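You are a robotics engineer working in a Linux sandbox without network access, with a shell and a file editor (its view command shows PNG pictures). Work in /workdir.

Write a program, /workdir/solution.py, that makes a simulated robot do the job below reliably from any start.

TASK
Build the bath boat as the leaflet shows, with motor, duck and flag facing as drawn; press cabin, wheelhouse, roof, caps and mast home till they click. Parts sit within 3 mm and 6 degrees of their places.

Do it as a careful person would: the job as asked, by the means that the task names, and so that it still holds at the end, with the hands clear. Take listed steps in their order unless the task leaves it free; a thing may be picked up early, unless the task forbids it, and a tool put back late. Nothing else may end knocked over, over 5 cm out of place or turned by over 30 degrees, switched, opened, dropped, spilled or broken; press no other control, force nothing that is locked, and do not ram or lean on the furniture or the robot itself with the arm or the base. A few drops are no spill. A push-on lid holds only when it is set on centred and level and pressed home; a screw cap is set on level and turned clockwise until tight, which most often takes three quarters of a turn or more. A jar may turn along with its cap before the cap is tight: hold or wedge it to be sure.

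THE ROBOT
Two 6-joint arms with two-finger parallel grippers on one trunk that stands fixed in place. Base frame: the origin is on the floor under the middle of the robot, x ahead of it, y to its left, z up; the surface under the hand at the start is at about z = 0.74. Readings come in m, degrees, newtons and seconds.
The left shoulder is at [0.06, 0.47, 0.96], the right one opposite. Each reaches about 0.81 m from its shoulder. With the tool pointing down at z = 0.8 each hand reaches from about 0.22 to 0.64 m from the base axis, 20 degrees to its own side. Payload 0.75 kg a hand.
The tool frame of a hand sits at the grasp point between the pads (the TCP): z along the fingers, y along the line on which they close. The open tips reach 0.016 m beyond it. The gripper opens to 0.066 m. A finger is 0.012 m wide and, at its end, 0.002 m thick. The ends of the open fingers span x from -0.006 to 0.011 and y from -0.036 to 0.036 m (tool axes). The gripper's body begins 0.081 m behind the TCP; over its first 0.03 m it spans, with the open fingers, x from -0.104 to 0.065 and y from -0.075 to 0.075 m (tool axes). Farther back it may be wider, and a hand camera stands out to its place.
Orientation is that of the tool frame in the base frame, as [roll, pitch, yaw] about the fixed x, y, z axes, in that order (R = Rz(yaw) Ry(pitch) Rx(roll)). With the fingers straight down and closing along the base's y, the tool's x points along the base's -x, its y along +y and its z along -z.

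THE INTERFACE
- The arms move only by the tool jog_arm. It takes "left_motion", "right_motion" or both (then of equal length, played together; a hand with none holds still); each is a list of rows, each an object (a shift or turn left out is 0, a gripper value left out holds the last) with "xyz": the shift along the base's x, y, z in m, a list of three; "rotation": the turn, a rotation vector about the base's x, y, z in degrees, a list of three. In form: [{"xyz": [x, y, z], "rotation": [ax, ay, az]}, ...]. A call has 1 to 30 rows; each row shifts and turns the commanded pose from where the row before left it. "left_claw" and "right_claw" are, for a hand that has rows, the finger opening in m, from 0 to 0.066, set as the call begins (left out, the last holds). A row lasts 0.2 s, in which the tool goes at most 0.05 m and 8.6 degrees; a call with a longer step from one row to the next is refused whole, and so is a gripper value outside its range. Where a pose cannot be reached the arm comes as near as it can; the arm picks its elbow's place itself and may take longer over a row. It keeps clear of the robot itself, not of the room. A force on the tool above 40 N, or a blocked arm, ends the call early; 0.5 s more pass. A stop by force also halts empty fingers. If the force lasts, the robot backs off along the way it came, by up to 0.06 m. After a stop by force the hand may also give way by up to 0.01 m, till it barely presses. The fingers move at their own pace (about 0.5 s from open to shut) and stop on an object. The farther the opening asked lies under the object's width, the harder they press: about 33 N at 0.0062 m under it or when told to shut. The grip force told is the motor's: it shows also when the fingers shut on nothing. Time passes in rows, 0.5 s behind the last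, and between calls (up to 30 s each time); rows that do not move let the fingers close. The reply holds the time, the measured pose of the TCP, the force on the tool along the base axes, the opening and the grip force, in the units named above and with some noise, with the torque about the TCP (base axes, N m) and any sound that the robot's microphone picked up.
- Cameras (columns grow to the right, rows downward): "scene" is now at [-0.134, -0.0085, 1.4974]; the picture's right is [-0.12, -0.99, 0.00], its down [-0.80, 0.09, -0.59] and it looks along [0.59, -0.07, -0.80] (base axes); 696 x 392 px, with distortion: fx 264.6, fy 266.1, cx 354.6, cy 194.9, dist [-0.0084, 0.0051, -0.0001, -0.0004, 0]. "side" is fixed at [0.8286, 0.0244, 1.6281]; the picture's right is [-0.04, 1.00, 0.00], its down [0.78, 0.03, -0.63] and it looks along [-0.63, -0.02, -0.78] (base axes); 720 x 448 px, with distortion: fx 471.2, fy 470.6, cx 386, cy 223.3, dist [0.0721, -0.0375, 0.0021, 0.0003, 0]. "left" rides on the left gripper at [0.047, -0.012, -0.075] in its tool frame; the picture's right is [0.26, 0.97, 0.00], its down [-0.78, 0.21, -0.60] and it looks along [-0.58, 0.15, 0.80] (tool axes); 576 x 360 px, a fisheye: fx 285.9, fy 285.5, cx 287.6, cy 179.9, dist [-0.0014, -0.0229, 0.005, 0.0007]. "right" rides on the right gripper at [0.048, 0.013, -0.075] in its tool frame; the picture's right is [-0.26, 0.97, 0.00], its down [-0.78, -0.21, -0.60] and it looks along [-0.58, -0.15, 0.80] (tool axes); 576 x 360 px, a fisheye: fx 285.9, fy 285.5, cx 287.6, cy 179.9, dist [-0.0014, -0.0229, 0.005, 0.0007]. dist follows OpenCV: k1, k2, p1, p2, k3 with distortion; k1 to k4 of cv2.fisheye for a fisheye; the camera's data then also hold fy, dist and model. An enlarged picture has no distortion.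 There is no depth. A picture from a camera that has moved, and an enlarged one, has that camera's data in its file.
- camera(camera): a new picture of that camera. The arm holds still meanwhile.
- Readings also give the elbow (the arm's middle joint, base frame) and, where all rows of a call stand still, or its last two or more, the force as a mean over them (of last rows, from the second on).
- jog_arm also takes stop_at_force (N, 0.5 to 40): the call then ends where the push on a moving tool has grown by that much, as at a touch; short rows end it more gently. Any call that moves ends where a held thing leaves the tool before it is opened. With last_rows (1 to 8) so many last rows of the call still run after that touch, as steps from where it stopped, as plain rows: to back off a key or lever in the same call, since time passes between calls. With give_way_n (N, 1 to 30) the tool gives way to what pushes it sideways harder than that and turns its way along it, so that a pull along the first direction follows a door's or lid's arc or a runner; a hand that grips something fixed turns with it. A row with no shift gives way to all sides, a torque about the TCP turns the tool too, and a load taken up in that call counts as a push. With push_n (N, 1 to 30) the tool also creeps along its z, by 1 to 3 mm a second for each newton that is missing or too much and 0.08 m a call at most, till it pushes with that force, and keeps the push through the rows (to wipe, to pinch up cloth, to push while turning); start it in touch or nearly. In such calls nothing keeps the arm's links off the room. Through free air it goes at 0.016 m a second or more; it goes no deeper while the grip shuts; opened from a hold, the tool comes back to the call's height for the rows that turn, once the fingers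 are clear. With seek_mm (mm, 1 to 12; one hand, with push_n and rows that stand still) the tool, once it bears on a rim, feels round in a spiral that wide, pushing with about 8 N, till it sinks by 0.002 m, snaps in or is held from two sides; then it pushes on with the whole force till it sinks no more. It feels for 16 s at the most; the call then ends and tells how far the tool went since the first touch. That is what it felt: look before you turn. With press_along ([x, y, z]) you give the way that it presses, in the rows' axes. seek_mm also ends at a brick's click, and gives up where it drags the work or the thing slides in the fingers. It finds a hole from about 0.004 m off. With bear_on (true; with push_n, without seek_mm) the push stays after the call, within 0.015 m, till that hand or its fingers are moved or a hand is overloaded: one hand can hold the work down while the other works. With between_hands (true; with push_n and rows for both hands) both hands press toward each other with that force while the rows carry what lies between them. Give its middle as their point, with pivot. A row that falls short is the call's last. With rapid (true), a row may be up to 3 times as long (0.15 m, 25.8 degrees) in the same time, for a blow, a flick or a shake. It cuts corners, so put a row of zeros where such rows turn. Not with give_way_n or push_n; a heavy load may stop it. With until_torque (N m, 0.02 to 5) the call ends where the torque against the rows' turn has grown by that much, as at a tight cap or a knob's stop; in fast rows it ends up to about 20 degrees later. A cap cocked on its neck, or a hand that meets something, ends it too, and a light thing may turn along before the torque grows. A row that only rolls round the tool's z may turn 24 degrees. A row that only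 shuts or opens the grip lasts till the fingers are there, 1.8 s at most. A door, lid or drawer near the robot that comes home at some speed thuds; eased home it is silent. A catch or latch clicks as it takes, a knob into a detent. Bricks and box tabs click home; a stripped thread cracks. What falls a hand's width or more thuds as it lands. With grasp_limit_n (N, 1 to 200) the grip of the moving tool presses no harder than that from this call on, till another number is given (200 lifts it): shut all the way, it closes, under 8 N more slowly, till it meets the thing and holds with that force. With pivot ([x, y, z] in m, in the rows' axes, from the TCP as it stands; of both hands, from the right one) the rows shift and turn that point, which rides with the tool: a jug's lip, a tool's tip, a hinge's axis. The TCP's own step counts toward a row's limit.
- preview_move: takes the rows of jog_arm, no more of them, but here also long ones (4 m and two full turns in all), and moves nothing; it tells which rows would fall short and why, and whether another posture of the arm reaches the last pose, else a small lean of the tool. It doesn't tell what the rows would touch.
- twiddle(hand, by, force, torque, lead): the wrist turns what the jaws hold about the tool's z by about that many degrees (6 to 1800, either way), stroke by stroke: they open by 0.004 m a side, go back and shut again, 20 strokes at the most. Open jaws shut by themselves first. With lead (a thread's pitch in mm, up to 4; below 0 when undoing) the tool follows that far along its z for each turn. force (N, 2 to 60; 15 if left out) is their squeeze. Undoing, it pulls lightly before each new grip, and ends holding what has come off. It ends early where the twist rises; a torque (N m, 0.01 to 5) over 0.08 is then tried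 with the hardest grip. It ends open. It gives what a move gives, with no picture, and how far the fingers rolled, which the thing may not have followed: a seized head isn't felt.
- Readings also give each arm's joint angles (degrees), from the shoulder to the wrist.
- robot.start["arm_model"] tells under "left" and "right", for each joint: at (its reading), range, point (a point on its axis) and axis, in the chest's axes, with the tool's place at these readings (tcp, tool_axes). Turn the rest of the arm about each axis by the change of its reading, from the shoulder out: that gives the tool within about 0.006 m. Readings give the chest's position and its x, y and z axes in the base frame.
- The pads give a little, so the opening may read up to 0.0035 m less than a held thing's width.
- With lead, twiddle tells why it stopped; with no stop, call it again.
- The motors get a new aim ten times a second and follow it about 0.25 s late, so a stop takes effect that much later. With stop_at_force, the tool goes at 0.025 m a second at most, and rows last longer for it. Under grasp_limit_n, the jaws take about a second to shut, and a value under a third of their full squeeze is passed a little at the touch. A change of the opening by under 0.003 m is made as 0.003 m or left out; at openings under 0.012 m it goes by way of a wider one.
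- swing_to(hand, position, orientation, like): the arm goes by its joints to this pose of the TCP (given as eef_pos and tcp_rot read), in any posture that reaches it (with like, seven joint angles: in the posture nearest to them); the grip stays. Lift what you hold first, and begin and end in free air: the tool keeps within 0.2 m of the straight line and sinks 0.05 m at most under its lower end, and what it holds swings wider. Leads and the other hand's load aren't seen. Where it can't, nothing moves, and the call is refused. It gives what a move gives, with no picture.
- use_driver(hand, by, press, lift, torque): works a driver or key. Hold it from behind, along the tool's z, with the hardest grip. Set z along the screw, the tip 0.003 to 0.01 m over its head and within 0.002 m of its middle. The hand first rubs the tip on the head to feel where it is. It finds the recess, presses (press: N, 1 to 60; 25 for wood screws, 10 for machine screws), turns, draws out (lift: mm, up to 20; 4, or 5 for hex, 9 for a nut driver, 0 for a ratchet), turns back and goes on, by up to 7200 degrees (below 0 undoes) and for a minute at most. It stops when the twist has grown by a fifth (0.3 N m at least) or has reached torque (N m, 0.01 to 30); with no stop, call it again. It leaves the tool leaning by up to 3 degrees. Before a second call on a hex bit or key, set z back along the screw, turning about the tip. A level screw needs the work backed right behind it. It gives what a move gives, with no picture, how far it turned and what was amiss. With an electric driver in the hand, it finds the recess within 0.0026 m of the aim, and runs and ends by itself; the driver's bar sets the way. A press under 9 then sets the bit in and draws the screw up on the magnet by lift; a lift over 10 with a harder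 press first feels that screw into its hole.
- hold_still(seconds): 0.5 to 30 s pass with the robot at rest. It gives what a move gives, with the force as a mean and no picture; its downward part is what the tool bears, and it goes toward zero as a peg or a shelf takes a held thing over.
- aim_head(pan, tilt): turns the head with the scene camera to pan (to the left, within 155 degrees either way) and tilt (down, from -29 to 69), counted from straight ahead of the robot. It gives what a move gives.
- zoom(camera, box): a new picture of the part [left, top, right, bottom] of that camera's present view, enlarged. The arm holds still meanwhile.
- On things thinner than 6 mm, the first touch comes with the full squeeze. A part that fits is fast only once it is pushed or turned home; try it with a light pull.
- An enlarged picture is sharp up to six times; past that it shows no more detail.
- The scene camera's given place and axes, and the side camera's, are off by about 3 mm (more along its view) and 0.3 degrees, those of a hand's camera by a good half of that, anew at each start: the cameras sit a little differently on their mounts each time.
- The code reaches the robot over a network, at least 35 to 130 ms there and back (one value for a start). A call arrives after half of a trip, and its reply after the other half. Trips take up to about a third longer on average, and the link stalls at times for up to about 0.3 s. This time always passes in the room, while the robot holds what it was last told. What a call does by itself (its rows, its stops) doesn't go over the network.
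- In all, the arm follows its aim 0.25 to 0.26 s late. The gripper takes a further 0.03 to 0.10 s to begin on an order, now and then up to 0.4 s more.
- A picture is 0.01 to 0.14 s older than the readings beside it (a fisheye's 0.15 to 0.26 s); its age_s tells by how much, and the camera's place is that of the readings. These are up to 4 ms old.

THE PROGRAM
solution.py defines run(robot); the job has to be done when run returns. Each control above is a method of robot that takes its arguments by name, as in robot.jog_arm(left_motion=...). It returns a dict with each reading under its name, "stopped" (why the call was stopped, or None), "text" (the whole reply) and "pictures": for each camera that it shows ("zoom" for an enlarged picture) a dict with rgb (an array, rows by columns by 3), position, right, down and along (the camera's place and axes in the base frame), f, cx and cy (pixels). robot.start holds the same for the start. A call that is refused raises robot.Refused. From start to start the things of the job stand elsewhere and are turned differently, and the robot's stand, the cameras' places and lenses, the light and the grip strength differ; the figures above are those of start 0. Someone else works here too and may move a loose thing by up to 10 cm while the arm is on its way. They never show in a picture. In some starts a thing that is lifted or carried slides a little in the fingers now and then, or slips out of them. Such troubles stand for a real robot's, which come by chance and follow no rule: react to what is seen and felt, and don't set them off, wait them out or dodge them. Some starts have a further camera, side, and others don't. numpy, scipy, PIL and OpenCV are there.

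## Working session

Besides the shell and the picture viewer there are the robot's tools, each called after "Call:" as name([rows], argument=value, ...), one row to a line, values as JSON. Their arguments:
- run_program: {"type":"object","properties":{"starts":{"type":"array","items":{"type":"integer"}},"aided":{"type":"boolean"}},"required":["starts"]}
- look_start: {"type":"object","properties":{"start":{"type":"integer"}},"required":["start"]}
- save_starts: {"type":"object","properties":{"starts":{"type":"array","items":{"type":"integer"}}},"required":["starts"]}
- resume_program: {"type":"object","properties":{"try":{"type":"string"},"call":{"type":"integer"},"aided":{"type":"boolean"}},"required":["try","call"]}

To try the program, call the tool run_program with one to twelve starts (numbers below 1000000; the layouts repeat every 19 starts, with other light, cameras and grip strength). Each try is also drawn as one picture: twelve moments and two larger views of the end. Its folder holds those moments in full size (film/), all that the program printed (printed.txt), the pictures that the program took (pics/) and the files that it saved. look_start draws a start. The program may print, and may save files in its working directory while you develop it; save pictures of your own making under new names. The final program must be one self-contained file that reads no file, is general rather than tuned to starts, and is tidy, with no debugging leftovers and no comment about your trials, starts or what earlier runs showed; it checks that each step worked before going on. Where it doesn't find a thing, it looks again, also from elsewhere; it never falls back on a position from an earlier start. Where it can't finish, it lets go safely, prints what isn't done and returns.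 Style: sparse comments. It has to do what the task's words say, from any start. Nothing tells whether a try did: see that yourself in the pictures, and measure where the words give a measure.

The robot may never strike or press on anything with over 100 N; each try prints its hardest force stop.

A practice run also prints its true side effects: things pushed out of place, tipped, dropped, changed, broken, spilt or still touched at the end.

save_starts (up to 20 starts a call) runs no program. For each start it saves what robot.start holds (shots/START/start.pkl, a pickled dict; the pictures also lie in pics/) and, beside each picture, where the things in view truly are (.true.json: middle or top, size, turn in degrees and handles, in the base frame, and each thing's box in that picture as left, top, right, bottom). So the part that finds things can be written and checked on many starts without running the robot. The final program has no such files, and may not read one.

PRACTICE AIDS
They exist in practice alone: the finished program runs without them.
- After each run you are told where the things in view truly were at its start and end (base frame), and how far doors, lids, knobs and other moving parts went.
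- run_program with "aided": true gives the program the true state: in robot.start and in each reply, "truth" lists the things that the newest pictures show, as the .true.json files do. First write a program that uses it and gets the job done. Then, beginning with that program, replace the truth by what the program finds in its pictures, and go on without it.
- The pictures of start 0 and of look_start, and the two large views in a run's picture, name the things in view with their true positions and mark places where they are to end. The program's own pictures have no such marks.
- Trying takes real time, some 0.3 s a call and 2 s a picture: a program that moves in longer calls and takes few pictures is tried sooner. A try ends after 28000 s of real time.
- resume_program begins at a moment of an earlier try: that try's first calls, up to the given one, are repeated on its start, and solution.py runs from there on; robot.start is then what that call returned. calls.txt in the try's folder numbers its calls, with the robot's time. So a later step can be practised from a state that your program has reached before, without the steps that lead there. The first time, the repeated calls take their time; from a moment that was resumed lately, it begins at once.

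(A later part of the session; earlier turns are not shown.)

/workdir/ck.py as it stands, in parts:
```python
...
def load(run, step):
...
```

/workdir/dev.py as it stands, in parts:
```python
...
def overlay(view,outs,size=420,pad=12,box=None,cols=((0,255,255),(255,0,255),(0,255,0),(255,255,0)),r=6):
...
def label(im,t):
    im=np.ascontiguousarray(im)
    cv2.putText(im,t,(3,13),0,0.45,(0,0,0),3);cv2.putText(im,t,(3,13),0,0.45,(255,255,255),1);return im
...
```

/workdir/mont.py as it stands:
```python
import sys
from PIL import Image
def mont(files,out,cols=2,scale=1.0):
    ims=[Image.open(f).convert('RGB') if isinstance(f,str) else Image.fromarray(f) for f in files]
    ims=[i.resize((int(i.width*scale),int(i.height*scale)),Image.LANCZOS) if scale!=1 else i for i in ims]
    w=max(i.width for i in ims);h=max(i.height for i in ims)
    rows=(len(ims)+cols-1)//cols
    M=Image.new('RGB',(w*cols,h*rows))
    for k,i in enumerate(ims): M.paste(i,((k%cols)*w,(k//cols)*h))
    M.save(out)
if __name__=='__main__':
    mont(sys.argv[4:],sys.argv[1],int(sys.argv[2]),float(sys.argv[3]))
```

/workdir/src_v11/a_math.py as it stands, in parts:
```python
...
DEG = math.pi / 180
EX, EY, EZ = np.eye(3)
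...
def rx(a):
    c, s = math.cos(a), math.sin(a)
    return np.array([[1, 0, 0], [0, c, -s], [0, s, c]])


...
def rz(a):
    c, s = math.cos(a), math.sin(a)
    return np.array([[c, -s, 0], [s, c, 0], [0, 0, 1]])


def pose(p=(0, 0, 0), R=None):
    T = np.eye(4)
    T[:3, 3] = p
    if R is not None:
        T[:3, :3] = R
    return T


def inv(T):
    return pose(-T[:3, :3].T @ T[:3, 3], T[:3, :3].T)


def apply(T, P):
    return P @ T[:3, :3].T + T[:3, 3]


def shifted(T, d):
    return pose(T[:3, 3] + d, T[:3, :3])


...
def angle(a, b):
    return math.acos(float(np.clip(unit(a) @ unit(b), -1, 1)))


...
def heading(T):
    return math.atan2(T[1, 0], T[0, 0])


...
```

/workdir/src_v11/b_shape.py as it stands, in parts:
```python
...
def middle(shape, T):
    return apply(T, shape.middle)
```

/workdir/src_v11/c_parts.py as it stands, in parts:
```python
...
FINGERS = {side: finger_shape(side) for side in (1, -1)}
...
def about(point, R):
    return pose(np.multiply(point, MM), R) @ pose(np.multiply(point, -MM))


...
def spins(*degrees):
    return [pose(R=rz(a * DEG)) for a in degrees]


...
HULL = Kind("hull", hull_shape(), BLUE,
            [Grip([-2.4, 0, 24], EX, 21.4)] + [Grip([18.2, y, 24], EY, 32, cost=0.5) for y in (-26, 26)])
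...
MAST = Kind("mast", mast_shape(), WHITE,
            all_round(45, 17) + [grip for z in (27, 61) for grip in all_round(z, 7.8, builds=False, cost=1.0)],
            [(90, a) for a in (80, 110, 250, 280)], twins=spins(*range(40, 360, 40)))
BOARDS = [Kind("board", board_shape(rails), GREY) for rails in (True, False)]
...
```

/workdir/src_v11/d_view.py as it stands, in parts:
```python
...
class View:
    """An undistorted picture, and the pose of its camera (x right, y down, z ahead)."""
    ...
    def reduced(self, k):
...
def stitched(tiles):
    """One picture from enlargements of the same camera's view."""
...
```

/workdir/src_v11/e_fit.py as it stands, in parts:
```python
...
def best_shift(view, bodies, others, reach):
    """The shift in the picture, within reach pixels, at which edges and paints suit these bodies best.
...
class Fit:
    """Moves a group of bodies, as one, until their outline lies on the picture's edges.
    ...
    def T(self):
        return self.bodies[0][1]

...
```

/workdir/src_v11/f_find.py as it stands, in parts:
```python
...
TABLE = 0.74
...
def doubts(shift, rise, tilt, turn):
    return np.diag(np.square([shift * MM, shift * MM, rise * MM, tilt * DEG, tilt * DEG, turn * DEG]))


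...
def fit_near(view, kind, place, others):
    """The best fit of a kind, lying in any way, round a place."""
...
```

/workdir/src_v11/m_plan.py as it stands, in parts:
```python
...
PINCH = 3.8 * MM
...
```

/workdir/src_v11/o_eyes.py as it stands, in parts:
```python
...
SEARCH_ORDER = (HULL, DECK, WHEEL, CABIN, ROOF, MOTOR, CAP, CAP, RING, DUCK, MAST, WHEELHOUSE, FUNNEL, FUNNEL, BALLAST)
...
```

Call:
run_program(starts=[109])

```text
start 109: the program ran to its end; ended at 1447 s after 832 calls; force stops 0; side effects: none; picture: runs/043_start109/film.png
truly, at the start (base frame, m): toy boat hull middle [0.407, -0.09, 0.763], turned 78.0 degrees; ballast weight middle [0.436, 0.375, 0.751], turned 2.0 degrees; clockwork motor middle [0.467, 0.266, 0.763], turned -89.0 degrees; paddle wheel middle [0.391, 0.115, 0.775], turned -2.0 degrees; upper deck middle [0.228, 0.257, 0.759], turned -89.0 degrees; duck captain middle [0.281, 0.157, 0.761], turned 89.0 degrees; boat funnel middle [0.352, -0.263, 0.766], turned 60.0 degrees; boat funnel middle [0.449, -0.497, 0.766], turned 45.0 degrees; toy life ring middle [0.328, -0.512, 0.752], turned 28.0 degrees; boat cabin middle [0.318, 0.259, 0.787], turned -89.0 degrees; wheelhouse middle [0.324, 0.093, 0.765], turned -57.0 degrees; wheelhouse roof middle [0.264, -0.322, 0.755], turned -67.0 degrees; funnel cap middle [0.377, -0.308, 0.754], turned -172.0 degrees; funnel cap middle [0.405, -0.261, 0.754], turned 6.0 degrees; flag mast middle [0.457, -0.354, 0.751], turned 164.0 degrees; boat parts board middle [0.324, 0.214, 0.747], turned -89.0 degrees
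truly, at the end (base frame, m): toy boat hull middle [0.331, -0.02, 0.763], turned -10.0 degrees; ballast weight middle [0.35, -0.023, 0.769], turned -179.0 degrees; clockwork motor middle [0.302, -0.014, 0.77], turned -10.0 degrees; paddle wheel middle [0.222, 0.002, 0.774], turned -11.0 degrees; upper deck middle [0.324, -0.018, 0.807], turned -10.0 degrees; duck captain middle [0.359, -0.024, 0.824], turned -12.0 degrees; boat funnel middle [0.284, -0.011, 0.822], turned -42.0 degrees; boat funnel middle [0.314, -0.016, 0.822], turned 165.0 degrees; toy life ring middle [0.421, -0.036, 0.775], turned -55.0 degrees; boat cabin middle [0.324, -0.018, 0.81], turned -10.0 degrees; wheelhouse middle [0.358, -0.024, 0.825], turned 170.0 degrees; wheelhouse roof middle [0.358, -0.024, 0.848], turned 170.0 degrees; funnel cap middle [0.314, -0.017, 0.847], turned -108.0 degrees; funnel cap middle [0.285, -0.011, 0.847], turned -72.0 degrees; flag mast middle [0.411, -0.034, 0.816], turned -12.0 degrees; boat trim board middle [0.33, -0.385, 0.752], turned -90.0 degrees
done 14 calls 832 looks 133 real 1464s cpu 83s
```

```bash
cd /workdir && grep -n "mast" runs/043_start109/log.txt | cut -c1-190 | head -80; cat dev.py | head -30
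```

```text
15:[21]   search mast True [0.449, -0.356, 0.759] tilt 91
83:[47]     fit mast         ok  e0.75 p2.1 n300 m2 [-0.5, 0.3, -2.4] [-2.3, -8.0, 0.2]
96:[51]     fit mast         ok  e0.57 p1.7 n300 m1 [0.5, 0.6, -1.2] [0.3, 0.8, -0.2]
97:[51]     turn_to mast [0.4, 1.0, -0.5] [11.1, 38.8, -0.5]
98:[51]     fit mast         ok  e0.58 p1.7 n241 m0 [0.6, 1.0, -1.0] [0.4, 0.2, 0.1]
1212:[475]     fit mast         ok  e0.46 p0.9 n300 m2 [1.0, -0.0, -1.1] [-0.2, -0.2, -0.4]
1213:[475]     turn_to mast [-1.1, 0.4, 0.5] [-11.8, -33.4, -1.0]
1214:[475]     fit mast         ok  e0.54 p1.4 n300 m0 [0.1, 0.1, -0.1] [0.1, -0.3, 0.2]
1230:[479]     fit mast         ok  e0.64 p1.1 n217 m2 [0.5, -0.0, -0.9] [0.2, -0.8, 0.3]
1741:[656]     fit mast         BAD e0.10 p0.6 n300 m1 [0.3, -0.5, 0.2] [0.0, -0.2, -0.5]
1954:[734] STEP 13 mast call 734
1955:[734] SITS mast False [107.4, -304.7, -56.4] [-26.0, -122.3, -120.5]
1956:[734] PLAN mast right final False cost 5.3 lean 32->60 w17 goal [0.418, -0.039, 0.77]  t 0
1957:[734] PICK mast
1961:[737]   LOOK 119 r ['mast']
1962:[738]     fit mast         ok  e0.74 p1.8 n300 m0 [0.1, 0.0, -0.6] [0.6, 1.1, -0.0]
1963:[738]     = mast at [0.456, -0.3564, 0.7526] yaw 163.7 tilt 90.1 sd [0.3, 0.3, 0.8] [0.7, 1.1, 0.3]
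1964:[738] SITS mast False [113.6, -301.8, -63.1] [-37.8, -107.9, -110.2]
1965:[738] PLAN mast right final False cost 6.1 lean 40->50 w17 goal [0.417, -0.04, 0.77]  t 0
1966:[738] PICK mast
1970:[741]   LOOK 120 r ['mast']
1971:[742]     fit mast         ok  e0.74 p1.8 n300 m0 [0.1, 0.0, 0.1] [-0.3, -0.2, -0.1]
1972:[742]     = mast at [0.4561, -0.3564, 0.7527] yaw 163.4 tilt 90.3 sd [0.3, 0.3, 0.7] [0.7, 1.2, 0.3]
1978:[745]   LOOK 121 r ['mast']
1979:[746]     fit mast         ok  e0.70 p1.4 n300 m1 [-0.2, 0.0, -0.1] [0.2, 0.1, 0.1]
1980:[746]     = mast at [0.456, -0.3564, 0.7527] yaw 163.6 tilt 90.2 sd [0.2, 0.2, 0.5] [0.5, 0.8, 0.2]
1994:[753] PUT mast
1998:[756]   LOOK 122 r ['mast', 'hull']
2001:[757]     fit mast         ok  e0.52 p0.4 n300 m0 [-0.1, 0.2, -0.2] [-0.2, -0.1, 0.3]
2002:[757]     = mast at [0.4275, -0.0319, 0.8593] yaw -147.0 tilt 0.9 sd [0.2, 0.5, 0.2] [0.4, 0.3, 1.0]
2009:[759]   LOOK 123 r ['mast', 'hull']
2012:[760]     fit mast         ok  e0.55 p0.5 n300 m0 [0.0, -0.0, 0.0] [-0.1, 0.0, 0.2]
2013:[760]     = mast at [0.4269, -0.0329, 0.8466] yaw -147.1 tilt 0.3 sd [0.2, 0.4, 0.2] [0.3, 0.3, 0.9]
2020:[762]   LOOK 124 r ['mast', 'hull']
2023:[763]     fit mast         ok  e0.53 p0.4 n300 m0 [0.0, 0.2, -0.1] [-0.0, 0.0, -0.1]
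2024:[763]     = mast at [0.4253, -0.0353, 0.8334] yaw -147.2 tilt 0.6 sd [0.2, 0.4, 0.2] [0.4, 0.3, 0.9]
2051:[774]   LOOK 125 r ['mast', 'hull']
2054:[775]     fit mast         ok  e0.61 p0.6 n300 m0 [-0.1, -0.4, 0.2] [0.1, -0.0, -0.2]
2055:[775]     = mast at [0.4259, -0.0325, 0.8181] yaw -148.2 tilt 1.5 sd [0.3, 0.6, 0.3] [0.7, 0.3, 1.0]
2058:[775] SITS mast False [16.5, 6.5, 2.4] [0.6, 1.8, -137.3]
2059:[775] PLAN mast right final True cost 0.4 lean 2->0 w17 goal [0.418, -0.038, 0.77]  t 0
2060:[775] SITS mast False [16.5, 6.5, 2.4] [0.6, 1.8, -137.3]
2061:[775] PICK mast
2065:[778]   LOOK 126 r ['mast']
2067:[779]     fit mast         ok  e0.46 p-0.4 n300 m6 [-0.4, 0.3, -0.3] [-1.5, -0.1, -0.3]
2068:[779]     = mast at [0.4258, -0.0327, 0.8179] yaw -148.5 tilt 0.3 sd [0.3, 0.3, 0.5] [0.3, 0.2, 0.4]
2074:[782]   LOOK 127 r ['mast']
2076:[783]     fit mast         ok  e0.48 p-0.3 n300 m1 [-0.4, -0.1, 0.5] [-0.1, -0.1, -0.1]
2077:[783]     = mast at [0.4256, -0.0329, 0.8179] yaw -148.6 tilt 0.3 sd [0.2, 0.2, 0.4] [0.2, 0.2, 0.3]
2099:[794] PUT mast
2103:[797]   LOOK 128 r ['mast', 'hull']
2105:[798]     fit mast         ok  e0.46 p-0.3 n300 m0 [0.0, 0.0, 0.0] [-0.1, -0.0, -0.0]
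2106:[798]     = mast at [0.4127, -0.0304, 0.8619] yaw -11.7 tilt 2.4 sd [0.3, 0.2, 0.4] [0.3, 0.3, 0.4]
2113:[800]   LOOK 129 r ['mast', 'hull']
2115:[801]     fit mast         ok  e0.48 p-0.1 n300 m0 [-0.0, -0.0, 0.0] [0.0, -0.0, 0.1]
2116:[801]     = mast at [0.409, -0.0343, 0.8448] yaw -10.8 tilt 0.7 sd [0.3, 0.2, 0.4] [0.3, 0.3, 0.4]
2123:[803]   LOOK 130 r ['mast', 'hull']
2125:[804]     fit mast         ok  e0.46 p-0.0 n300 m0 [0.0, -0.0, 0.1] [0.1, -0.0, -0.1]
2126:[804]     = mast at [0.4076, -0.0359, 0.8364] yaw -10.7 tilt 0.9 sd [0.3, 0.2, 0.4] [0.3, 0.3, 0.4]
2154:[816]   LOOK 131 r ['mast', 'hull']
2156:[817]     fit mast         ok  e0.45 p-0.1 n300 m0 [0.0, -0.1, 0.1] [0.1, 0.1, 0.0]
2157:[817]     = mast at [0.4096, -0.0367, 0.8181] yaw -11.4 tilt 1.8 sd [0.3, 0.3, 0.4] [0.3, 0.3, 0.4]
2172:[824]   LOOK 132 r ['mast', 'hull']
2175:[825]     fit mast         ok  e0.58 p0.3 n300 m3 [-0.7, -0.4, 1.3] [-0.1, -0.4, 0.2]
2176:[825]     = mast at [0.4095, -0.0361, 0.8167] yaw -11.0 tilt 0.4 sd [0.3, 0.3, 0.6] [0.3, 0.3, 0.4]
import os,sys,pickle,time,json,glob
from PIL import Image
for _f in sorted(glob.glob('/workdir/src/*.py')): exec(compile(open(_f).read(),_f,'exec'))
from mont import mont
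np.set_printoptions(precision=2,suppress=True,linewidth=200)
def overlay(view,outs,size=420,pad=12,box=None,cols=((0,255,255),(255,0,255),(0,255,0),(255,255,0)),r=6):
    uvs=[view.project(o.P)[0] if hasattr(o,'P') else o for o in outs]
    al=np.vstack(uvs)
    if len(al)==0: al=np.array([[0,0],view.size])
    lo,hi=(al.min(0)-pad,al.max(0)+pad) if box is None else (np.array(box[:2]),np.array(box[2:]))
    c=(lo+hi)/2;a=(hi-lo).max()/2;s=size/(2*a)
    im=cv2.warpAffine(view.rgb,np.array([[s,0,-s*(c[0]-a)],[0,s,-s*(c[1]-a)]]),(size,size),flags=cv2.INTER_CUBIC)
    for k,uv in enumerate(uvs):
        for p in (uv-(c-a))*s:
            cv2.circle(im,(int(p[0]*16),int(p[1]*16)),r,cols[k%len(cols)],-1,cv2.LINE_AA,4)
    return im
def label(im,t):
    im=np.ascontiguousarray(im)
    cv2.putText(im,t,(3,13),0,0.45,(0,0,0),3);cv2.putText(im,t,(3,13),0,0.45,(255,255,255),1);return im
KINDS={'toy boat hull':HULL,'clockwork motor':MOTOR,'ballast weight':BALLAST,'paddle wheel':WHEEL,'boat cabin':CABIN,'upper deck':DECK,'duck captain':DUCK,'wheelhouse':WHEELHOUSE,'wheelhouse roof':ROOF,'boat funnel':FUNNEL,'funnel cap':CAP,'toy life ring':RING,'flag mast':MAST,'boat parts board':BOARDS[0],'boat trim board':BOARDS[1]}
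```

```bash
cd /workdir && cat src/n_arm.py
```

```text
# ---------------------------------------------------------------- moving an arm

DOWN = np.diag([-1.0, 1, -1])
WIDE = 0.066
PLAY = np.array([0.12, 0.4, 0.42, 0.1, 0.2, 0.14]) * DEG
PLAY_PER_REACH = np.array([0, 1.6, 0, 0, 0, 0]) * DEG
STIFFNESS = np.array([120, 240, 240, 80, 80, 30])
STILL = {"xyz": [0, 0, 0]}


class Trouble(Exception):
    pass


class Finger:
    def __init__(self, arm, side):
        self.arm, self.side, self.jacobian = arm, side, arm.tool.jacobian

    @property
    def body(self):
        return FINGERS[self.side], self.arm.tool.T @ pose(self.side * self.arm.width / 2 * EY)


class Arm:
    """Drives one arm by its joints, allowing for their sag and for the play that friction gives them."""

    def __init__(self, robot, belief, name):
        start = robot.start
        self.robot, self.name, self.side = robot, name, 1 if name == "left" else -1
        self.kin = Kinematics(start["arm_model"][name], start["chest position"])
        self.tool = Tool(belief, self.kin)
        self.fingers = [Finger(self, side) for side in (1, -1)]
        self.housing = housing_points(self.side)
        self.held, self.parked, self.clicked, self.landed = None, False, False, False
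        self.read(start)
        self.take_stock()
        self.mount = inv(self.reading) @ camera_pose(start["pictures"][name])
        self.camera = Frame(belief, self.mount, doubts(2.5, 2.5, 0.25, 0.25), self.tool)

    def read(self, reply):
        told = {key.split("_", 1)[1]: value for key, value in reply.items() if key.startswith(self.name + "_")}
        self.reading = pose(told["eef_pos"], Rotation.from_euler("xyz", told["tcp_rot"], degrees=True).as_matrix())
        self.width, self.force = told["width"], np.array(told.get("mean force", told["contact_force"]))
        for sound in re.findall(r"\b(snap|click|pop)\b", reply["text"]):
            self.clicked = sound != "pop"
        self.stopped = reply.get("stopped") or ("out of reach" if "out of reach" in reply["text"] else None)
        self.match(self.reading, np.radians(np.delete(told["joint angles"], 2)) * self.kin.signs)

    def match(self, T, q):
        """Sharpens the rounded joint readings by the tool's read pose."""
        weights = 1 / np.repeat([0.05 * MM, 0.05 * DEG], 3)
        for _ in range(2):
            J = weights[:, None] * self.kin.jacobian(q)
            q = q + np.linalg.solve(J.T @ J + np.eye(6) / (0.5 * DEG) ** 2, J.T @ (weights * gap(self.kin.forward(q), T)))
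        self.tool.read(q)

    def take_stock(self):
        self.command, self.order = self.reading, self.tool.q
        self.sag = np.zeros(6)

    def photo(self):
        return View(self.robot.zoom(camera=self.name, box=[108, 0, 468, 360])["pictures"]["zoom"], self.camera.T)

    def send(self, orders, **options):
        rows = []
        for order in orders:
            T = self.kin.forward(order)
            step = gap(self.command, T)
            n = int(max(norm(step[:3]) / 0.048, norm(step[3:]) / (8.4 * DEG))) + 1
            rows += [{"xyz": (step[:3] / n).tolist(), "rotation": np.degrees(step[3:] / n).tolist()}] * n
            self.command, self.order = T, order
        rows += [STILL] * (2 if rows else 3)
        for first in range(0, len(rows), 30):
            try:
                self.read(self.robot.jog_arm(**{self.name + "_motion": rows[first:first + 30]}, **options))
            except self.robot.Refused as refusal:
                self.stopped = str(refusal)
            if self.stopped:
                self.take_stock()
                raise Trouble(self.stopped)

    def grip(self, width):
        self.send([], **{self.name + "_claw": float(np.clip(width, 0, WIDE))})

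    def play(self, q):
        """How far each joint trails its order; the shoulder's friction grows with its load."""
        return PLAY + PLAY_PER_REACH * norm((self.kin.chain(q)[2][4] - self.kin.shoulder)[:2])

    @property
    def taken(self):
        """How much of each joint's play is taken up, from -1 to 1."""
        return np.clip((self.order - self.tool.q - self.sag) / self.play(self.tool.q), -1, 1)

    def follow(self, path, pace=0.04, touching=False):
        """Moves through these joint readings, and learns from where it ends unless it has landed on something."""
        path = np.array([self.tool.q, *path])
        poses = [self.kin.forward(q) for q in path]
        steps = np.array([gap(a, b) for a, b in zip(poses, poses[1:])])
        lengths = np.maximum(np.linalg.norm(steps[:, :3], axis=1) / pace,
                             np.linalg.norm(steps[:, 3:], axis=1) / (8 * DEG)) + 1e-9
        rows = np.arange(int(lengths.sum() + 2.6))
        speeds = np.minimum(np.minimum(rows, rows[::-1]) + 0.5, 2.0)
        marks = np.cumsum(speeds) / speeds.sum() * lengths.sum()
        track = np.column_stack([np.interp(marks, np.r_[0, np.cumsum(lengths)], column) for column in path.T])
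        taken, orders = self.taken, []
        for last, q in zip([path[0], *track], track):
            before, taken = taken, np.where(np.abs(q - last) > 1e-8, np.sign(q - last), taken)
            if not orders and np.abs(taken - before).max() > 0.5:
                orders.append(last + self.sag + taken * self.play(last))
            orders.append(q + self.sag + taken * self.play(q))
        self.parked = False
        self.send(orders)
        self.landed = self.reading[2, 3] > poses[-1][2, 3] + 0.001 and (touching or self.force[2] > 14)
        if not self.landed:
            driven, over = np.ptp(path, axis=0) > 0, self.tool.q - path[-1]
            trust = np.where(driven, 0.85, 0.5 * (over * taken > 0.2 * DEG))
            sag = self.order - self.tool.q - np.sign(taken) * self.play(self.tool.q)
            self.sag = np.clip(self.sag + trust * (sag - self.sag), -10 * DEG, 10 * DEG)

    def press(self, force):
        """Shifts the command so that the motors bear straight down with so many newtons."""
        T, axes, points = self.kin.chain(self.tool.q)
        torque = np.cross(axes, T[:3, 3] - points)[:, 2] * (self.force[2] - force)
        torque += 0.5 * np.cross(axes, points[4] - points)[:, :2] @ self.force[:2]
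        self.send([self.order + share * torque / STIFFNESS for share in (0.4, 0.75, 1)])

    def shake(self, point, radius):
        """Circles a point of the tool with the waist and the wrist, while shoulder and elbow keep pushing."""
        light = np.array([0.7, 0, 0, 1, 1, 0])
        J = self.miss(self.tool.T, point, self.tool.q)[1][:3] * light
        ways = light[:, None] * np.linalg.pinv(J, 0.15)[:, :2]
        turns = np.arange(17) * math.pi / 4
        swings = radius * (np.minimum(np.minimum(turns, turns[::-1]) / 2, 1) * [np.cos(turns), np.sin(turns)]).T @ ways.T
        centre = np.where(light > 0, self.tool.q + self.sag, self.order)
        self.send([*(centre + swings[1:] + np.sign(np.diff(swings, axis=0)) * PLAY), centre])

    def miss(self, goal, point, q):
        """How far a point of the tool is from where it should be, and how the joints change that."""
        T = self.tool.at(q)
        here = apply(T, point)
        J = lever(here - T[:3, 3]) @ block_diag(*[self.tool.parent.T[:3, :3]] * 2) @ self.kin.jacobian(q + self.tool.offsets)
        return np.r_[apply(goal, point) - here, gap(T, goal)[3:]], J

    def steer(self, goal, point=np.zeros(3), pace=0.008, touching=False, slack=(0.35, 0.7, 0.7)):
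        """A short move toward a true pose; joints that would have to turn back for little gain stay still."""
        weights = 1 / np.array([slack[0] * MM] * 2 + [slack[1] * MM] + [slack[2] * DEG] * 3)
        q = want = self.tool.q
        for _ in range(5):
            error, J = self.miss(goal, point, want)
            J = weights[:, None] * J
            want = want + np.linalg.solve(J.T @ J + np.eye(6) / (6 * DEG) ** 2, J.T @ (weights * error))
        options, taken = [], self.taken
        for used in map(np.array, itertools.product((True, False), repeat=6)):
            A, change = J[:, used], np.zeros(6)
            change[used] = (want - q)[used] + np.linalg.solve(
                A.T @ A + np.eye(used.sum()) / DEG ** 2, A.T @ J[:, ~used] @ (want - q)[~used])
            unsure = (0.015 * DEG + 0.15 * self.play(q) * np.abs(np.sign(change) - taken)) * used
            options.append((norm(J @ (q + change - want)) ** 2 + norm(J * unsure) ** 2, change))
        change = min(options, key=lambda option: option[0])[1]
        if change.any():
            self.follow([q + change], pace, touching)
        return change.any()

    def reach(self, goal, point=np.zeros(3), slack=(0.35, 1.5, 0.7), tries=4):
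        for _ in range(tries):
            error = self.miss(goal, point, self.tool.q)[0]
            if (norm(error[:2]) < 1.3 * slack[0] * MM and abs(error[2]) < 1.3 * slack[1] * MM
                    and norm(error[3:]) < 1.5 * slack[2] * DEG) or not self.steer(goal, point, slack=slack) or self.landed:
                break

    def outward(self, T):
        return unit((T[:3, 3] - self.kin.shoulder) * [1, 1, 0])

    def points(self, width=None):
        half = (self.width if width is None else width) / 2
        P = [P + out * half for P, out in (TIPS, SHANKS)] + [self.housing]
        return np.vstack(P + ([apply(self.held.local, surface(self.held.shape, 6))] if self.held else []))

    def column(self, T, height, pull, near):
        """Joint readings from a pose straight up to a height, drawn in by pull or as the reach demands."""
        path = []
        rise = max(0.0, height - T[2, 3])
        for up in np.linspace(0, rise, int(rise / 0.02) + 2):
            arm = T[:3, 3] + up * EZ - self.kin.hand * T[:3, 2] - self.kin.shoulder
            limit = max(0.97 * (self.kin.upper + self.kin.fore), norm(arm - up * EZ) - up)
            inward = max(norm(arm[:2]) - math.sqrt(limit ** 2 - arm[2] ** 2), min(pull, max(0, up - 0.03)))
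            goal = inv(self.tool.parent.T) @ shifted(T, up * EZ - inward * unit(arm * [1, 1, 0]))
            near = self.kin.nearest(goal, near + self.tool.offsets) - self.tool.offsets
            path.append(near)
        return path

    def route(self, goal, relief, margin, descent):
        """Up, across and down to a pose, no higher than the things on the way demand."""
        start, points, routes = self.tool.T, self.points(), []
        lowest = min(max(start[2, 3], goal[2, 3] + descent), min(start[2, 3], goal[2, 3]) + 0.1)
        for height, pull in itertools.product(lowest + np.arange(0, 0.25, 0.02), (0, 0.06)):
            up = self.column(start, height, pull, self.tool.q)
            down = self.column(goal, height, pull, self.tool.joints_for(goal))[::-1]
            across = np.linspace(up[-1], down[0], int(np.abs(down[0] - up[-1]) @ [30, 30, 20, 10, 10, 5]) + 2)
            P = placed(np.array([self.tool.at(q) for q in across]), points)
            fair, tight = (c.min() for c in relief.clearance(P, 15 + margin, 7))
            routes.append((min(tight, 0.02) - 0.001 * len(routes) ** 0.5, [up, across, down]))
            if fair > (14 + margin) * MM:
                return routes[-1][1]
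        return max(routes, key=lambda route: route[0])[1]

    def fly(self, goal, relief, margin, descent=0.0):
        for leg in self.route(goal, relief, margin, descent):
            if np.abs(leg[-1] - leg[0]).max() > 0.3 * DEG:
                self.follow(leg[1:])
```

```bash
cd /workdir && export OMP_NUM_THREADS=1 OPENBLAS_NUM_THREADS=1 && cat > mast1.py <<'E'
from dev import *
P='runs/042_start109/pics/'
def pic(n,k='zoom'):
    j=json.load(open(f'{P}{n}_{k}.json')); j['rgb']=np.array(Image.open(f'{P}{n}_{k}.png').convert('RGB')); return j
d=pickle.load(open('runs/043_start109/look120.pkl','rb'))
T0=[t[1] for t in d['things'] if t[0]=='mast'][0]
print(T0)
board=(BOARDS[1].shape,pose([.33,-.385,TABLE],rz(0)))
ims=[]
flip=about([0,0,45],rx(math.pi))
for n in (753,761,773,781,785,817,757,825):
    v=View(pic(n))
    g=best_shift(v.reduced(4),[(MAST.shape,T0)],[],18)[1][0][1]
    f=Fit(v,[(MAST.shape,T0)],doubts(8,8,8,8),[],20,g)
    f=Fit(v,f.bodies,doubts(4,4,6,6),[],8)
    row=[Fit(v,[(MAST.shape,f.T@M@S)],doubts(1.5,1.5,4,12),[],6) for M in (np.eye(4),flip) for S in spins(*range(0,360,40))]
    print(n,'right way',[f'{r.edges:.2f}/{r.paint:.1f}' for r in row[:9]])
    print(n,'flipped  ',[f'{r.edges:.2f}/{r.paint:.1f}' for r in row[9:]])
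    ims.append(label(overlay(v,[f.outline],380,30),str(n)))
mont(ims,'t.png',4)
# what the head made of it
import re
tiles=[pic(n) for n in range(799,814)]
v=View(stitched(tiles))
f=fit_near(v,MAST,middle(MAST.shape,T0),[board])
print('head, late',f.edges,f.paint,f.T[:3,2],'true axis',T0[:3,2])
names=sorted(int(os.path.basename(x)[:3]) for x in glob.glob(P+'*_zoom.png'))
print(names[:40])
E
python3 mast1.py
```

```text
[[-0.79  0.54  0.28  0.44]
 [ 0.24 -0.15  0.96 -0.4 ]
 [ 0.56  0.83 -0.01  0.76]
 [ 0.    0.    0.    1.  ]]
753 right way ['0.77/1.3', '0.72/1.2', '0.76/1.1', '0.61/0.4', '0.55/0.0', '0.57/0.1', '0.60/0.6', '0.59/0.6', '0.61/0.9']
753 flipped   ['0.59/0.2', '0.52/-0.0', '0.59/0.3', '0.61/0.8', '0.57/0.1', '0.50/0.0', '0.59/0.4', '0.71/1.1', '0.65/0.8']
761 right way ['0.79/1.5', '0.75/1.3', '0.70/1.1', '0.62/0.4', '0.55/0.1', '0.59/0.2', '0.66/0.9', '0.59/0.7', '0.63/1.0']
761 flipped   ['0.61/0.4', '0.55/0.1', '0.59/0.3', '0.65/1.0', '0.58/0.3', '0.55/0.1', '0.61/0.4', '0.68/1.1', '0.68/1.0']
773 right way ['0.78/1.5', '0.75/1.3', '0.72/1.1', '0.62/0.5', '0.56/0.1', '0.60/0.2', '0.64/0.8', '0.60/0.7', '0.62/1.0']
773 flipped   ['0.59/0.3', '0.54/0.1', '0.59/0.3', '0.63/1.0', '0.58/0.3', '0.54/0.1', '0.60/0.4', '0.70/1.2', '0.67/1.0']
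781 right way ['0.79/1.4', '0.73/1.3', '0.79/1.1', '0.64/0.5', '0.57/0.1', '0.59/0.0', '0.62/0.6', '0.61/0.7', '0.61/0.9']
781 flipped   ['0.58/0.1', '0.57/-0.0', '0.59/0.3', '0.61/0.6', '0.58/0.1', '0.54/0.1', '0.62/0.4', '0.75/1.2', '0.65/0.7']
785 right way ['0.71/1.0', '0.64/0.8', '0.70/0.7', '0.58/0.1', '0.51/-0.2', '0.53/-0.3', '0.53/0.1', '0.51/0.2', '0.55/0.5']
785 flipped   ['0.47/-0.3', '0.44/-0.5', '0.46/-0.3', '0.49/0.1', '0.47/-0.5', '0.44/-0.4', '0.51/-0.1', '0.61/0.6', '0.53/0.2']
817 right way ['0.76/2.0', '0.71/1.9', '0.69/1.7', '0.59/0.6', '0.50/0.1', '0.54/0.1', '0.58/1.2', '0.59/1.6', '0.57/1.5']
817 flipped   ['0.57/1.2', '0.57/1.0', '0.56/1.2', '0.61/1.6', '0.56/1.1', '0.54/1.0', '0.58/1.3', '0.67/1.8', '0.63/1.7']
757 right way ['0.67/1.2', '0.65/1.1', '0.56/0.9', '0.47/0.3', '0.44/0.2', '0.44/0.4', '0.48/0.7', '0.43/0.5', '0.50/0.6']
757 flipped   ['0.60/1.1', '0.60/1.1', '0.51/0.6', '0.54/0.9', '0.61/1.1', '0.60/1.1', '0.61/1.1', '0.61/1.1', '0.60/1.1']
825 right way ['0.63/0.4', '0.61/0.3', '0.62/0.3', '0.49/0.0', '0.50/-0.1', '0.49/0.0', '0.52/0.1', '0.47/-0.0', '0.50/0.1']
825 flipped   ['0.33/-1.0', '0.30/-1.4', '0.29/-1.3', '0.32/-0.7', '0.28/-1.3', '0.27/-1.5', '0.34/-1.2', '0.42/-0.2', '0.46/0.0']
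head, late 0.45564630621643465 0.3601484000682831 [-0.19 -0.98 -0.11] true axis [ 0.28  0.96 -0.01]
[9, 10, 11, 12, 13, 14, 15, 16, 17, 18, 19, 20, 21, 22, 23, 28, 32, 36, 40, 48, 53, 58, 63, 68, 72, 77, 91, 95, 103, 109, 114, 129, 132, 135, 147, 152, 157, 170, 173, 180]
```

View /workdir/t.png

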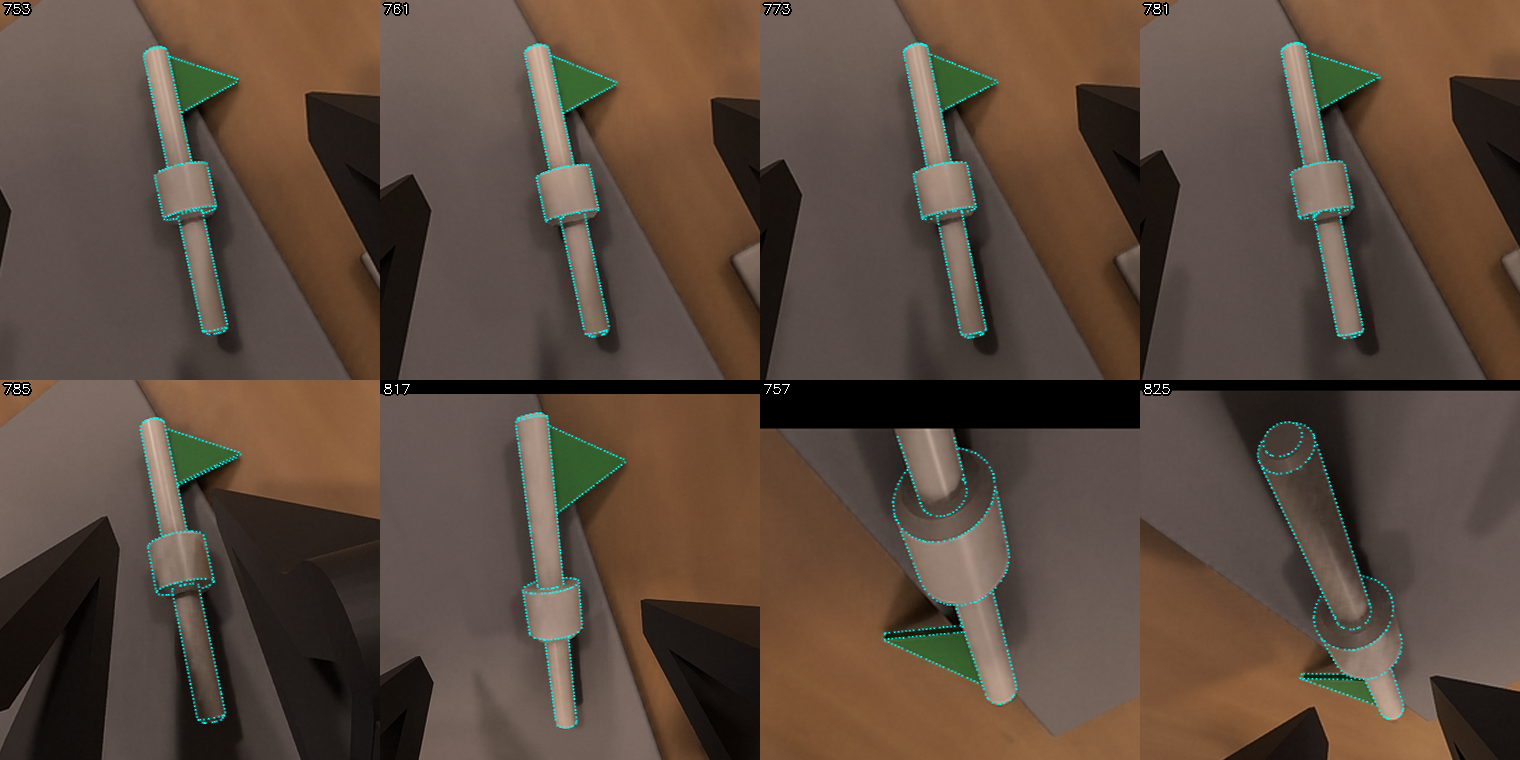

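```bash
cd /workdir && export OMP_NUM_THREADS=1 OPENBLAS_NUM_THREADS=1 && cat > mast2.py <<'E'
from dev import *
P='runs/042_start109/pics/'
def pic(n,k='zoom'):
    j=json.load(open(f'{P}{n}_{k}.json')); j['rgb']=np.array(Image.open(f'{P}{n}_{k}.png').convert('RGB')); return j
d=pickle.load(open('runs/043_start109/look122.pkl','rb'))
H=[t[1] for t in d['things'] if t[0]=='hull'][0]
kinds={k.name:k for k in SEARCH_ORDER}
rel=[(kinds[t[0]].shape,inv(H)@t[1]) for t in d['things'] if t[0]!='mast']
mount=inv(d['tool'])@d['T']
ims=[]
for n in (748,838,841,845,851):
    v=View(pic(n)); tool=v.T@inv(mount)
    fingers=[(FINGERS[s],tool@pose(s*(.033 if n==748 else .0075)*EY)) for s in (1,-1)]
    print(n,'tcp',tool[:3,3]*1000,'z',tool[:3,2])
    if n>841: continue
    best=None
    for dx in (-.03,-.015,0,.015):
      for dy in (-.03,-.015,0,.015):
        b=[(s,shifted(H,np.array([dx,dy,0]))@T) for s,T in rel]
        g=best_shift(v.reduced(4),b,fingers,18)[1]
        f=Fit(v,g,doubts(10,10,4,8),fingers,30)
        f=Fit(v,f.bodies,doubts(5,5,3,4),fingers,10)
        if best is None or f.edges>best.edges: best=f
    f=best; print('  hull',f.edges,middle(HULL.shape,f.T)*1000,heading(f.T)/DEG,'tilt',angle(f.T[:3,2],EZ)/DEG)
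    outs=[f.outline]
    if n!=748:
        c=apply(tool,[PINCH,0,0.011]); bm=None
        for a in range(0,360,60):
            T=pose(c)@pose(R=rz(a*DEG)@rx(math.pi))@pose([0,0,-.045])
            g=best_shift(v.reduced(4),[(MAST.shape,T)],fingers,18)[1]
            m=Fit(v,g,doubts(4,6,6,20),fingers,25); m=Fit(v,m.bodies,doubts(3,3,4,10),fingers,8)
            if bm is None or m.score>bm.score: bm=m
        print('  mast',bm.edges,'tip in hull frame',apply(inv(f.T)@bm.T,[0,0,.092])*1000,'collar in tool',apply(inv(tool)@bm.T,[0,0,.045])*1000); outs.append(bm.outline)
    ims.append(label(overlay(v,outs,520,0,box=(0,0,576,576)),str(n)))
mont(ims,'t.png',3)
E
python3 mast2.py; sed -n 1994,2030p runs/043_start109/log.txt | cut -c1-170
```

```text
748 tcp [413.84 -33.59 816.52] z [ 0.04  0.06 -1.  ]
  hull 0.4543402375297465 [330.79 -13.98 763.2 ] -13.809323335606265 tilt 0.871142270119142
838 tcp [426.87 -48.59 836.91] z [-0.39  0.66 -0.65]
  hull 0.40351367226435014 [335.25 -14.83 763.36] -14.376713858653321 tilt 0.7102894338770966
  mast 0.5583546424020711 tip in hull frame [89.48 -3.94 47.35] collar in tool [5.05 0.15 9.08]
841 tcp [428.14 -48.15 833.12] z [-0.4   0.67 -0.62]
  hull 0.39791762924392154 [335.4  -15.23 762.86] -15.031418298302654 tilt 0.7972334983827474
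  mast 0.5683817740226739 tip in hull frame [89.6  -0.69 44.41] collar in tool [5.1  0.13 9.08]
845 tcp [ 388.94 -339.74  793.66] z [-0.7  -0.36 -0.62]
851 tcp [ 399.27 -346.11  802.28] z [-0.87  0.06 -0.49]
[753] PUT mast
[754]   r go p[0.4549, -0.3434, 0.8876] off [1.4, 0.9, 1.5] [-0.1, -0.2, -0.3] F [-1, -1, -6] w15.6  q [29, 39, 74, -23, 100, -43]
[755]   r go p[0.4174, -0.0448, 0.878] off [-3.9, -2.7, -8.1] [-1.1, 0.8, 0.4] F [10, 7, -4] w15.6  q [37, 33, 91, 65, 44, -100]
[756]   r go p[0.4193, -0.0438, 0.8682] off [-1.9, -1.7, -3.1] [-0.4, 0.8, -0.0] F [-3, -2, 3] w15.6  q [36, 34, 92, 67, 43, -103]
[756]   LOOK 122 r ['mast', 'hull']
[757]     fit hull         ok  e0.64 p1.3 n295 m3 [-0.7, 0.3, -1.5] [0.1, -0.1, 0.1]
[757]     fit deck         ok  e0.45 p1.0 n300 m0 [-0.1, -0.1, -0.0] [-0.0, -0.1, 0.0]
[757]     fit mast         ok  e0.52 p0.4 n300 m0 [-0.1, 0.2, -0.2] [-0.2, -0.1, 0.3]
[757]     = mast at [0.4275, -0.0319, 0.8593] yaw -147.0 tilt 0.9 sd [0.2, 0.5, 0.2] [0.4, 0.3, 1.0]
[757]     = hull at [0.3295, -0.0207, 0.7628] yaw -12.1 tilt 0.1 sd [0.3, 0.4, 0.3] [0.1, 0.1, 0.2]
[757]     in hand [-0.0, -0.0, -0.4] [-0.1, 0.1, -0.2] offset [1.5, 1.9, 43.5] tilt 1.0
[758]   r go p[0.4222, -0.0429, 0.8634] off [2.1, 0.9, 1.0] [-0.0, -0.4, -0.0] F [3, 1, 3] w15.6  q -+++--
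[758]       miss [-2.4, -0.9, -1.0] [-0.0, 0.3, -0.0] h 38.0
[759]   r go p[0.4191, -0.045, 0.8564] off [-0.0, -0.2, 0.9] [0.3, -0.2, -0.1] F [2, 1, 3] w15.6  q -++0-0
[759]       miss [-0.1, -0.1, -1.0] [-0.3, 0.2, 0.1] h 31.0
[759]   LOOK 123 r ['mast', 'hull']
[760]     fit hull         ok  e0.59 p1.2 n300 m2 [-0.1, 0.5, -0.0] [0.1, 0.0, 0.1]
[760]     fit deck         ok  e0.42 p1.1 n300 m1 [0.2, -0.2, 0.3] [-0.1, -0.1, 0.0]
[760]     fit mast         ok  e0.55 p0.5 n300 m0 [0.0, -0.0, 0.0] [-0.1, 0.0, 0.2]
[760]     = mast at [0.4269, -0.0329, 0.8466] yaw -147.1 tilt 0.3 sd [0.2, 0.4, 0.2] [0.3, 0.3, 0.9]
[760]     = hull at [0.3295, -0.0207, 0.7628] yaw -12.1 tilt 0.1 sd [0.3, 0.3, 0.2] [0.1, 0.1, 0.1]
[760]     in hand [0.0, -0.0, -0.5] [-0.3, 0.3, -0.4] offset [1.6, 1.5, 30.9] tilt 0.2
[761]   r go p[0.418, -0.0455, 0.8502] off [-0.5, -0.1, -0.2] [0.2, -0.1, -0.1] F [2, 1, 4] w15.6  q -++0-0
[761]       miss [0.3, -0.1, 0.2] [-0.1, 0.1, -0.0] h 24.8
[762]   r go p[0.4175, -0.0473, 0.8432] off [-0.5, -1.2, -3.2] [-0.4, 0.4, 0.1] F [-5, -3, 2] w15.6  q 0+++--
[762]       miss [0.9, 1.6, 3.3] [0.5, -0.4, -0.2] h 17.7
[762]   LOOK 124 r ['mast', 'hull']
[763]     fit hull         ok  e0.54 p1.2 n300 m10 [-0.4, 0.2, -0.3] [0.4, -0.0, 0.4]
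[763]     fit deck         ok  e0.44 p0.7 n300 m1 [-0.1, -0.1, 0.2] [0.1, 0.1, 0.1]
[763]     fit mast         ok  e0.53 p0.4 n300 m0 [0.0, 0.2, -0.1] [-0.0, 0.0, -0.1]
[763]     = mast at [0.4253, -0.0353, 0.8334] yaw -147.2 tilt 0.6 sd [0.2, 0.4, 0.2] [0.4, 0.3, 0.9]
[763]     = hull at [0.3295, -0.0209, 0.7627] yaw -12.0 tilt 0.1 sd [0.2, 0.3, 0.2] [0.1, 0.1, 0.1]
[763]     in hand [0.0, -0.0, -0.4] [-0.2, 0.3, -0.3] offset [-0.4, -1.4, 17.7] tilt 0.7
[763]   ENGAGE entry 16.0
[764]   r go p[0.4177, -0.0464, 0.8441] off [0.1, 0.3, 0.1] [-0.2, -0.1, 0.1] F [3, 1, 2] w15.6  q -+++--
[764]       miss [-0.2, -0.1, -0.2] [0.2, 0.2, -0.0] h 18.7
[765]   r go p[0.4177, -0.0463, 0.8416] off [0.3, 0.3, 4.7] [0.5, -0.0, -0.2] F [0, -1, 6] w15.6 T q 0++--0
```

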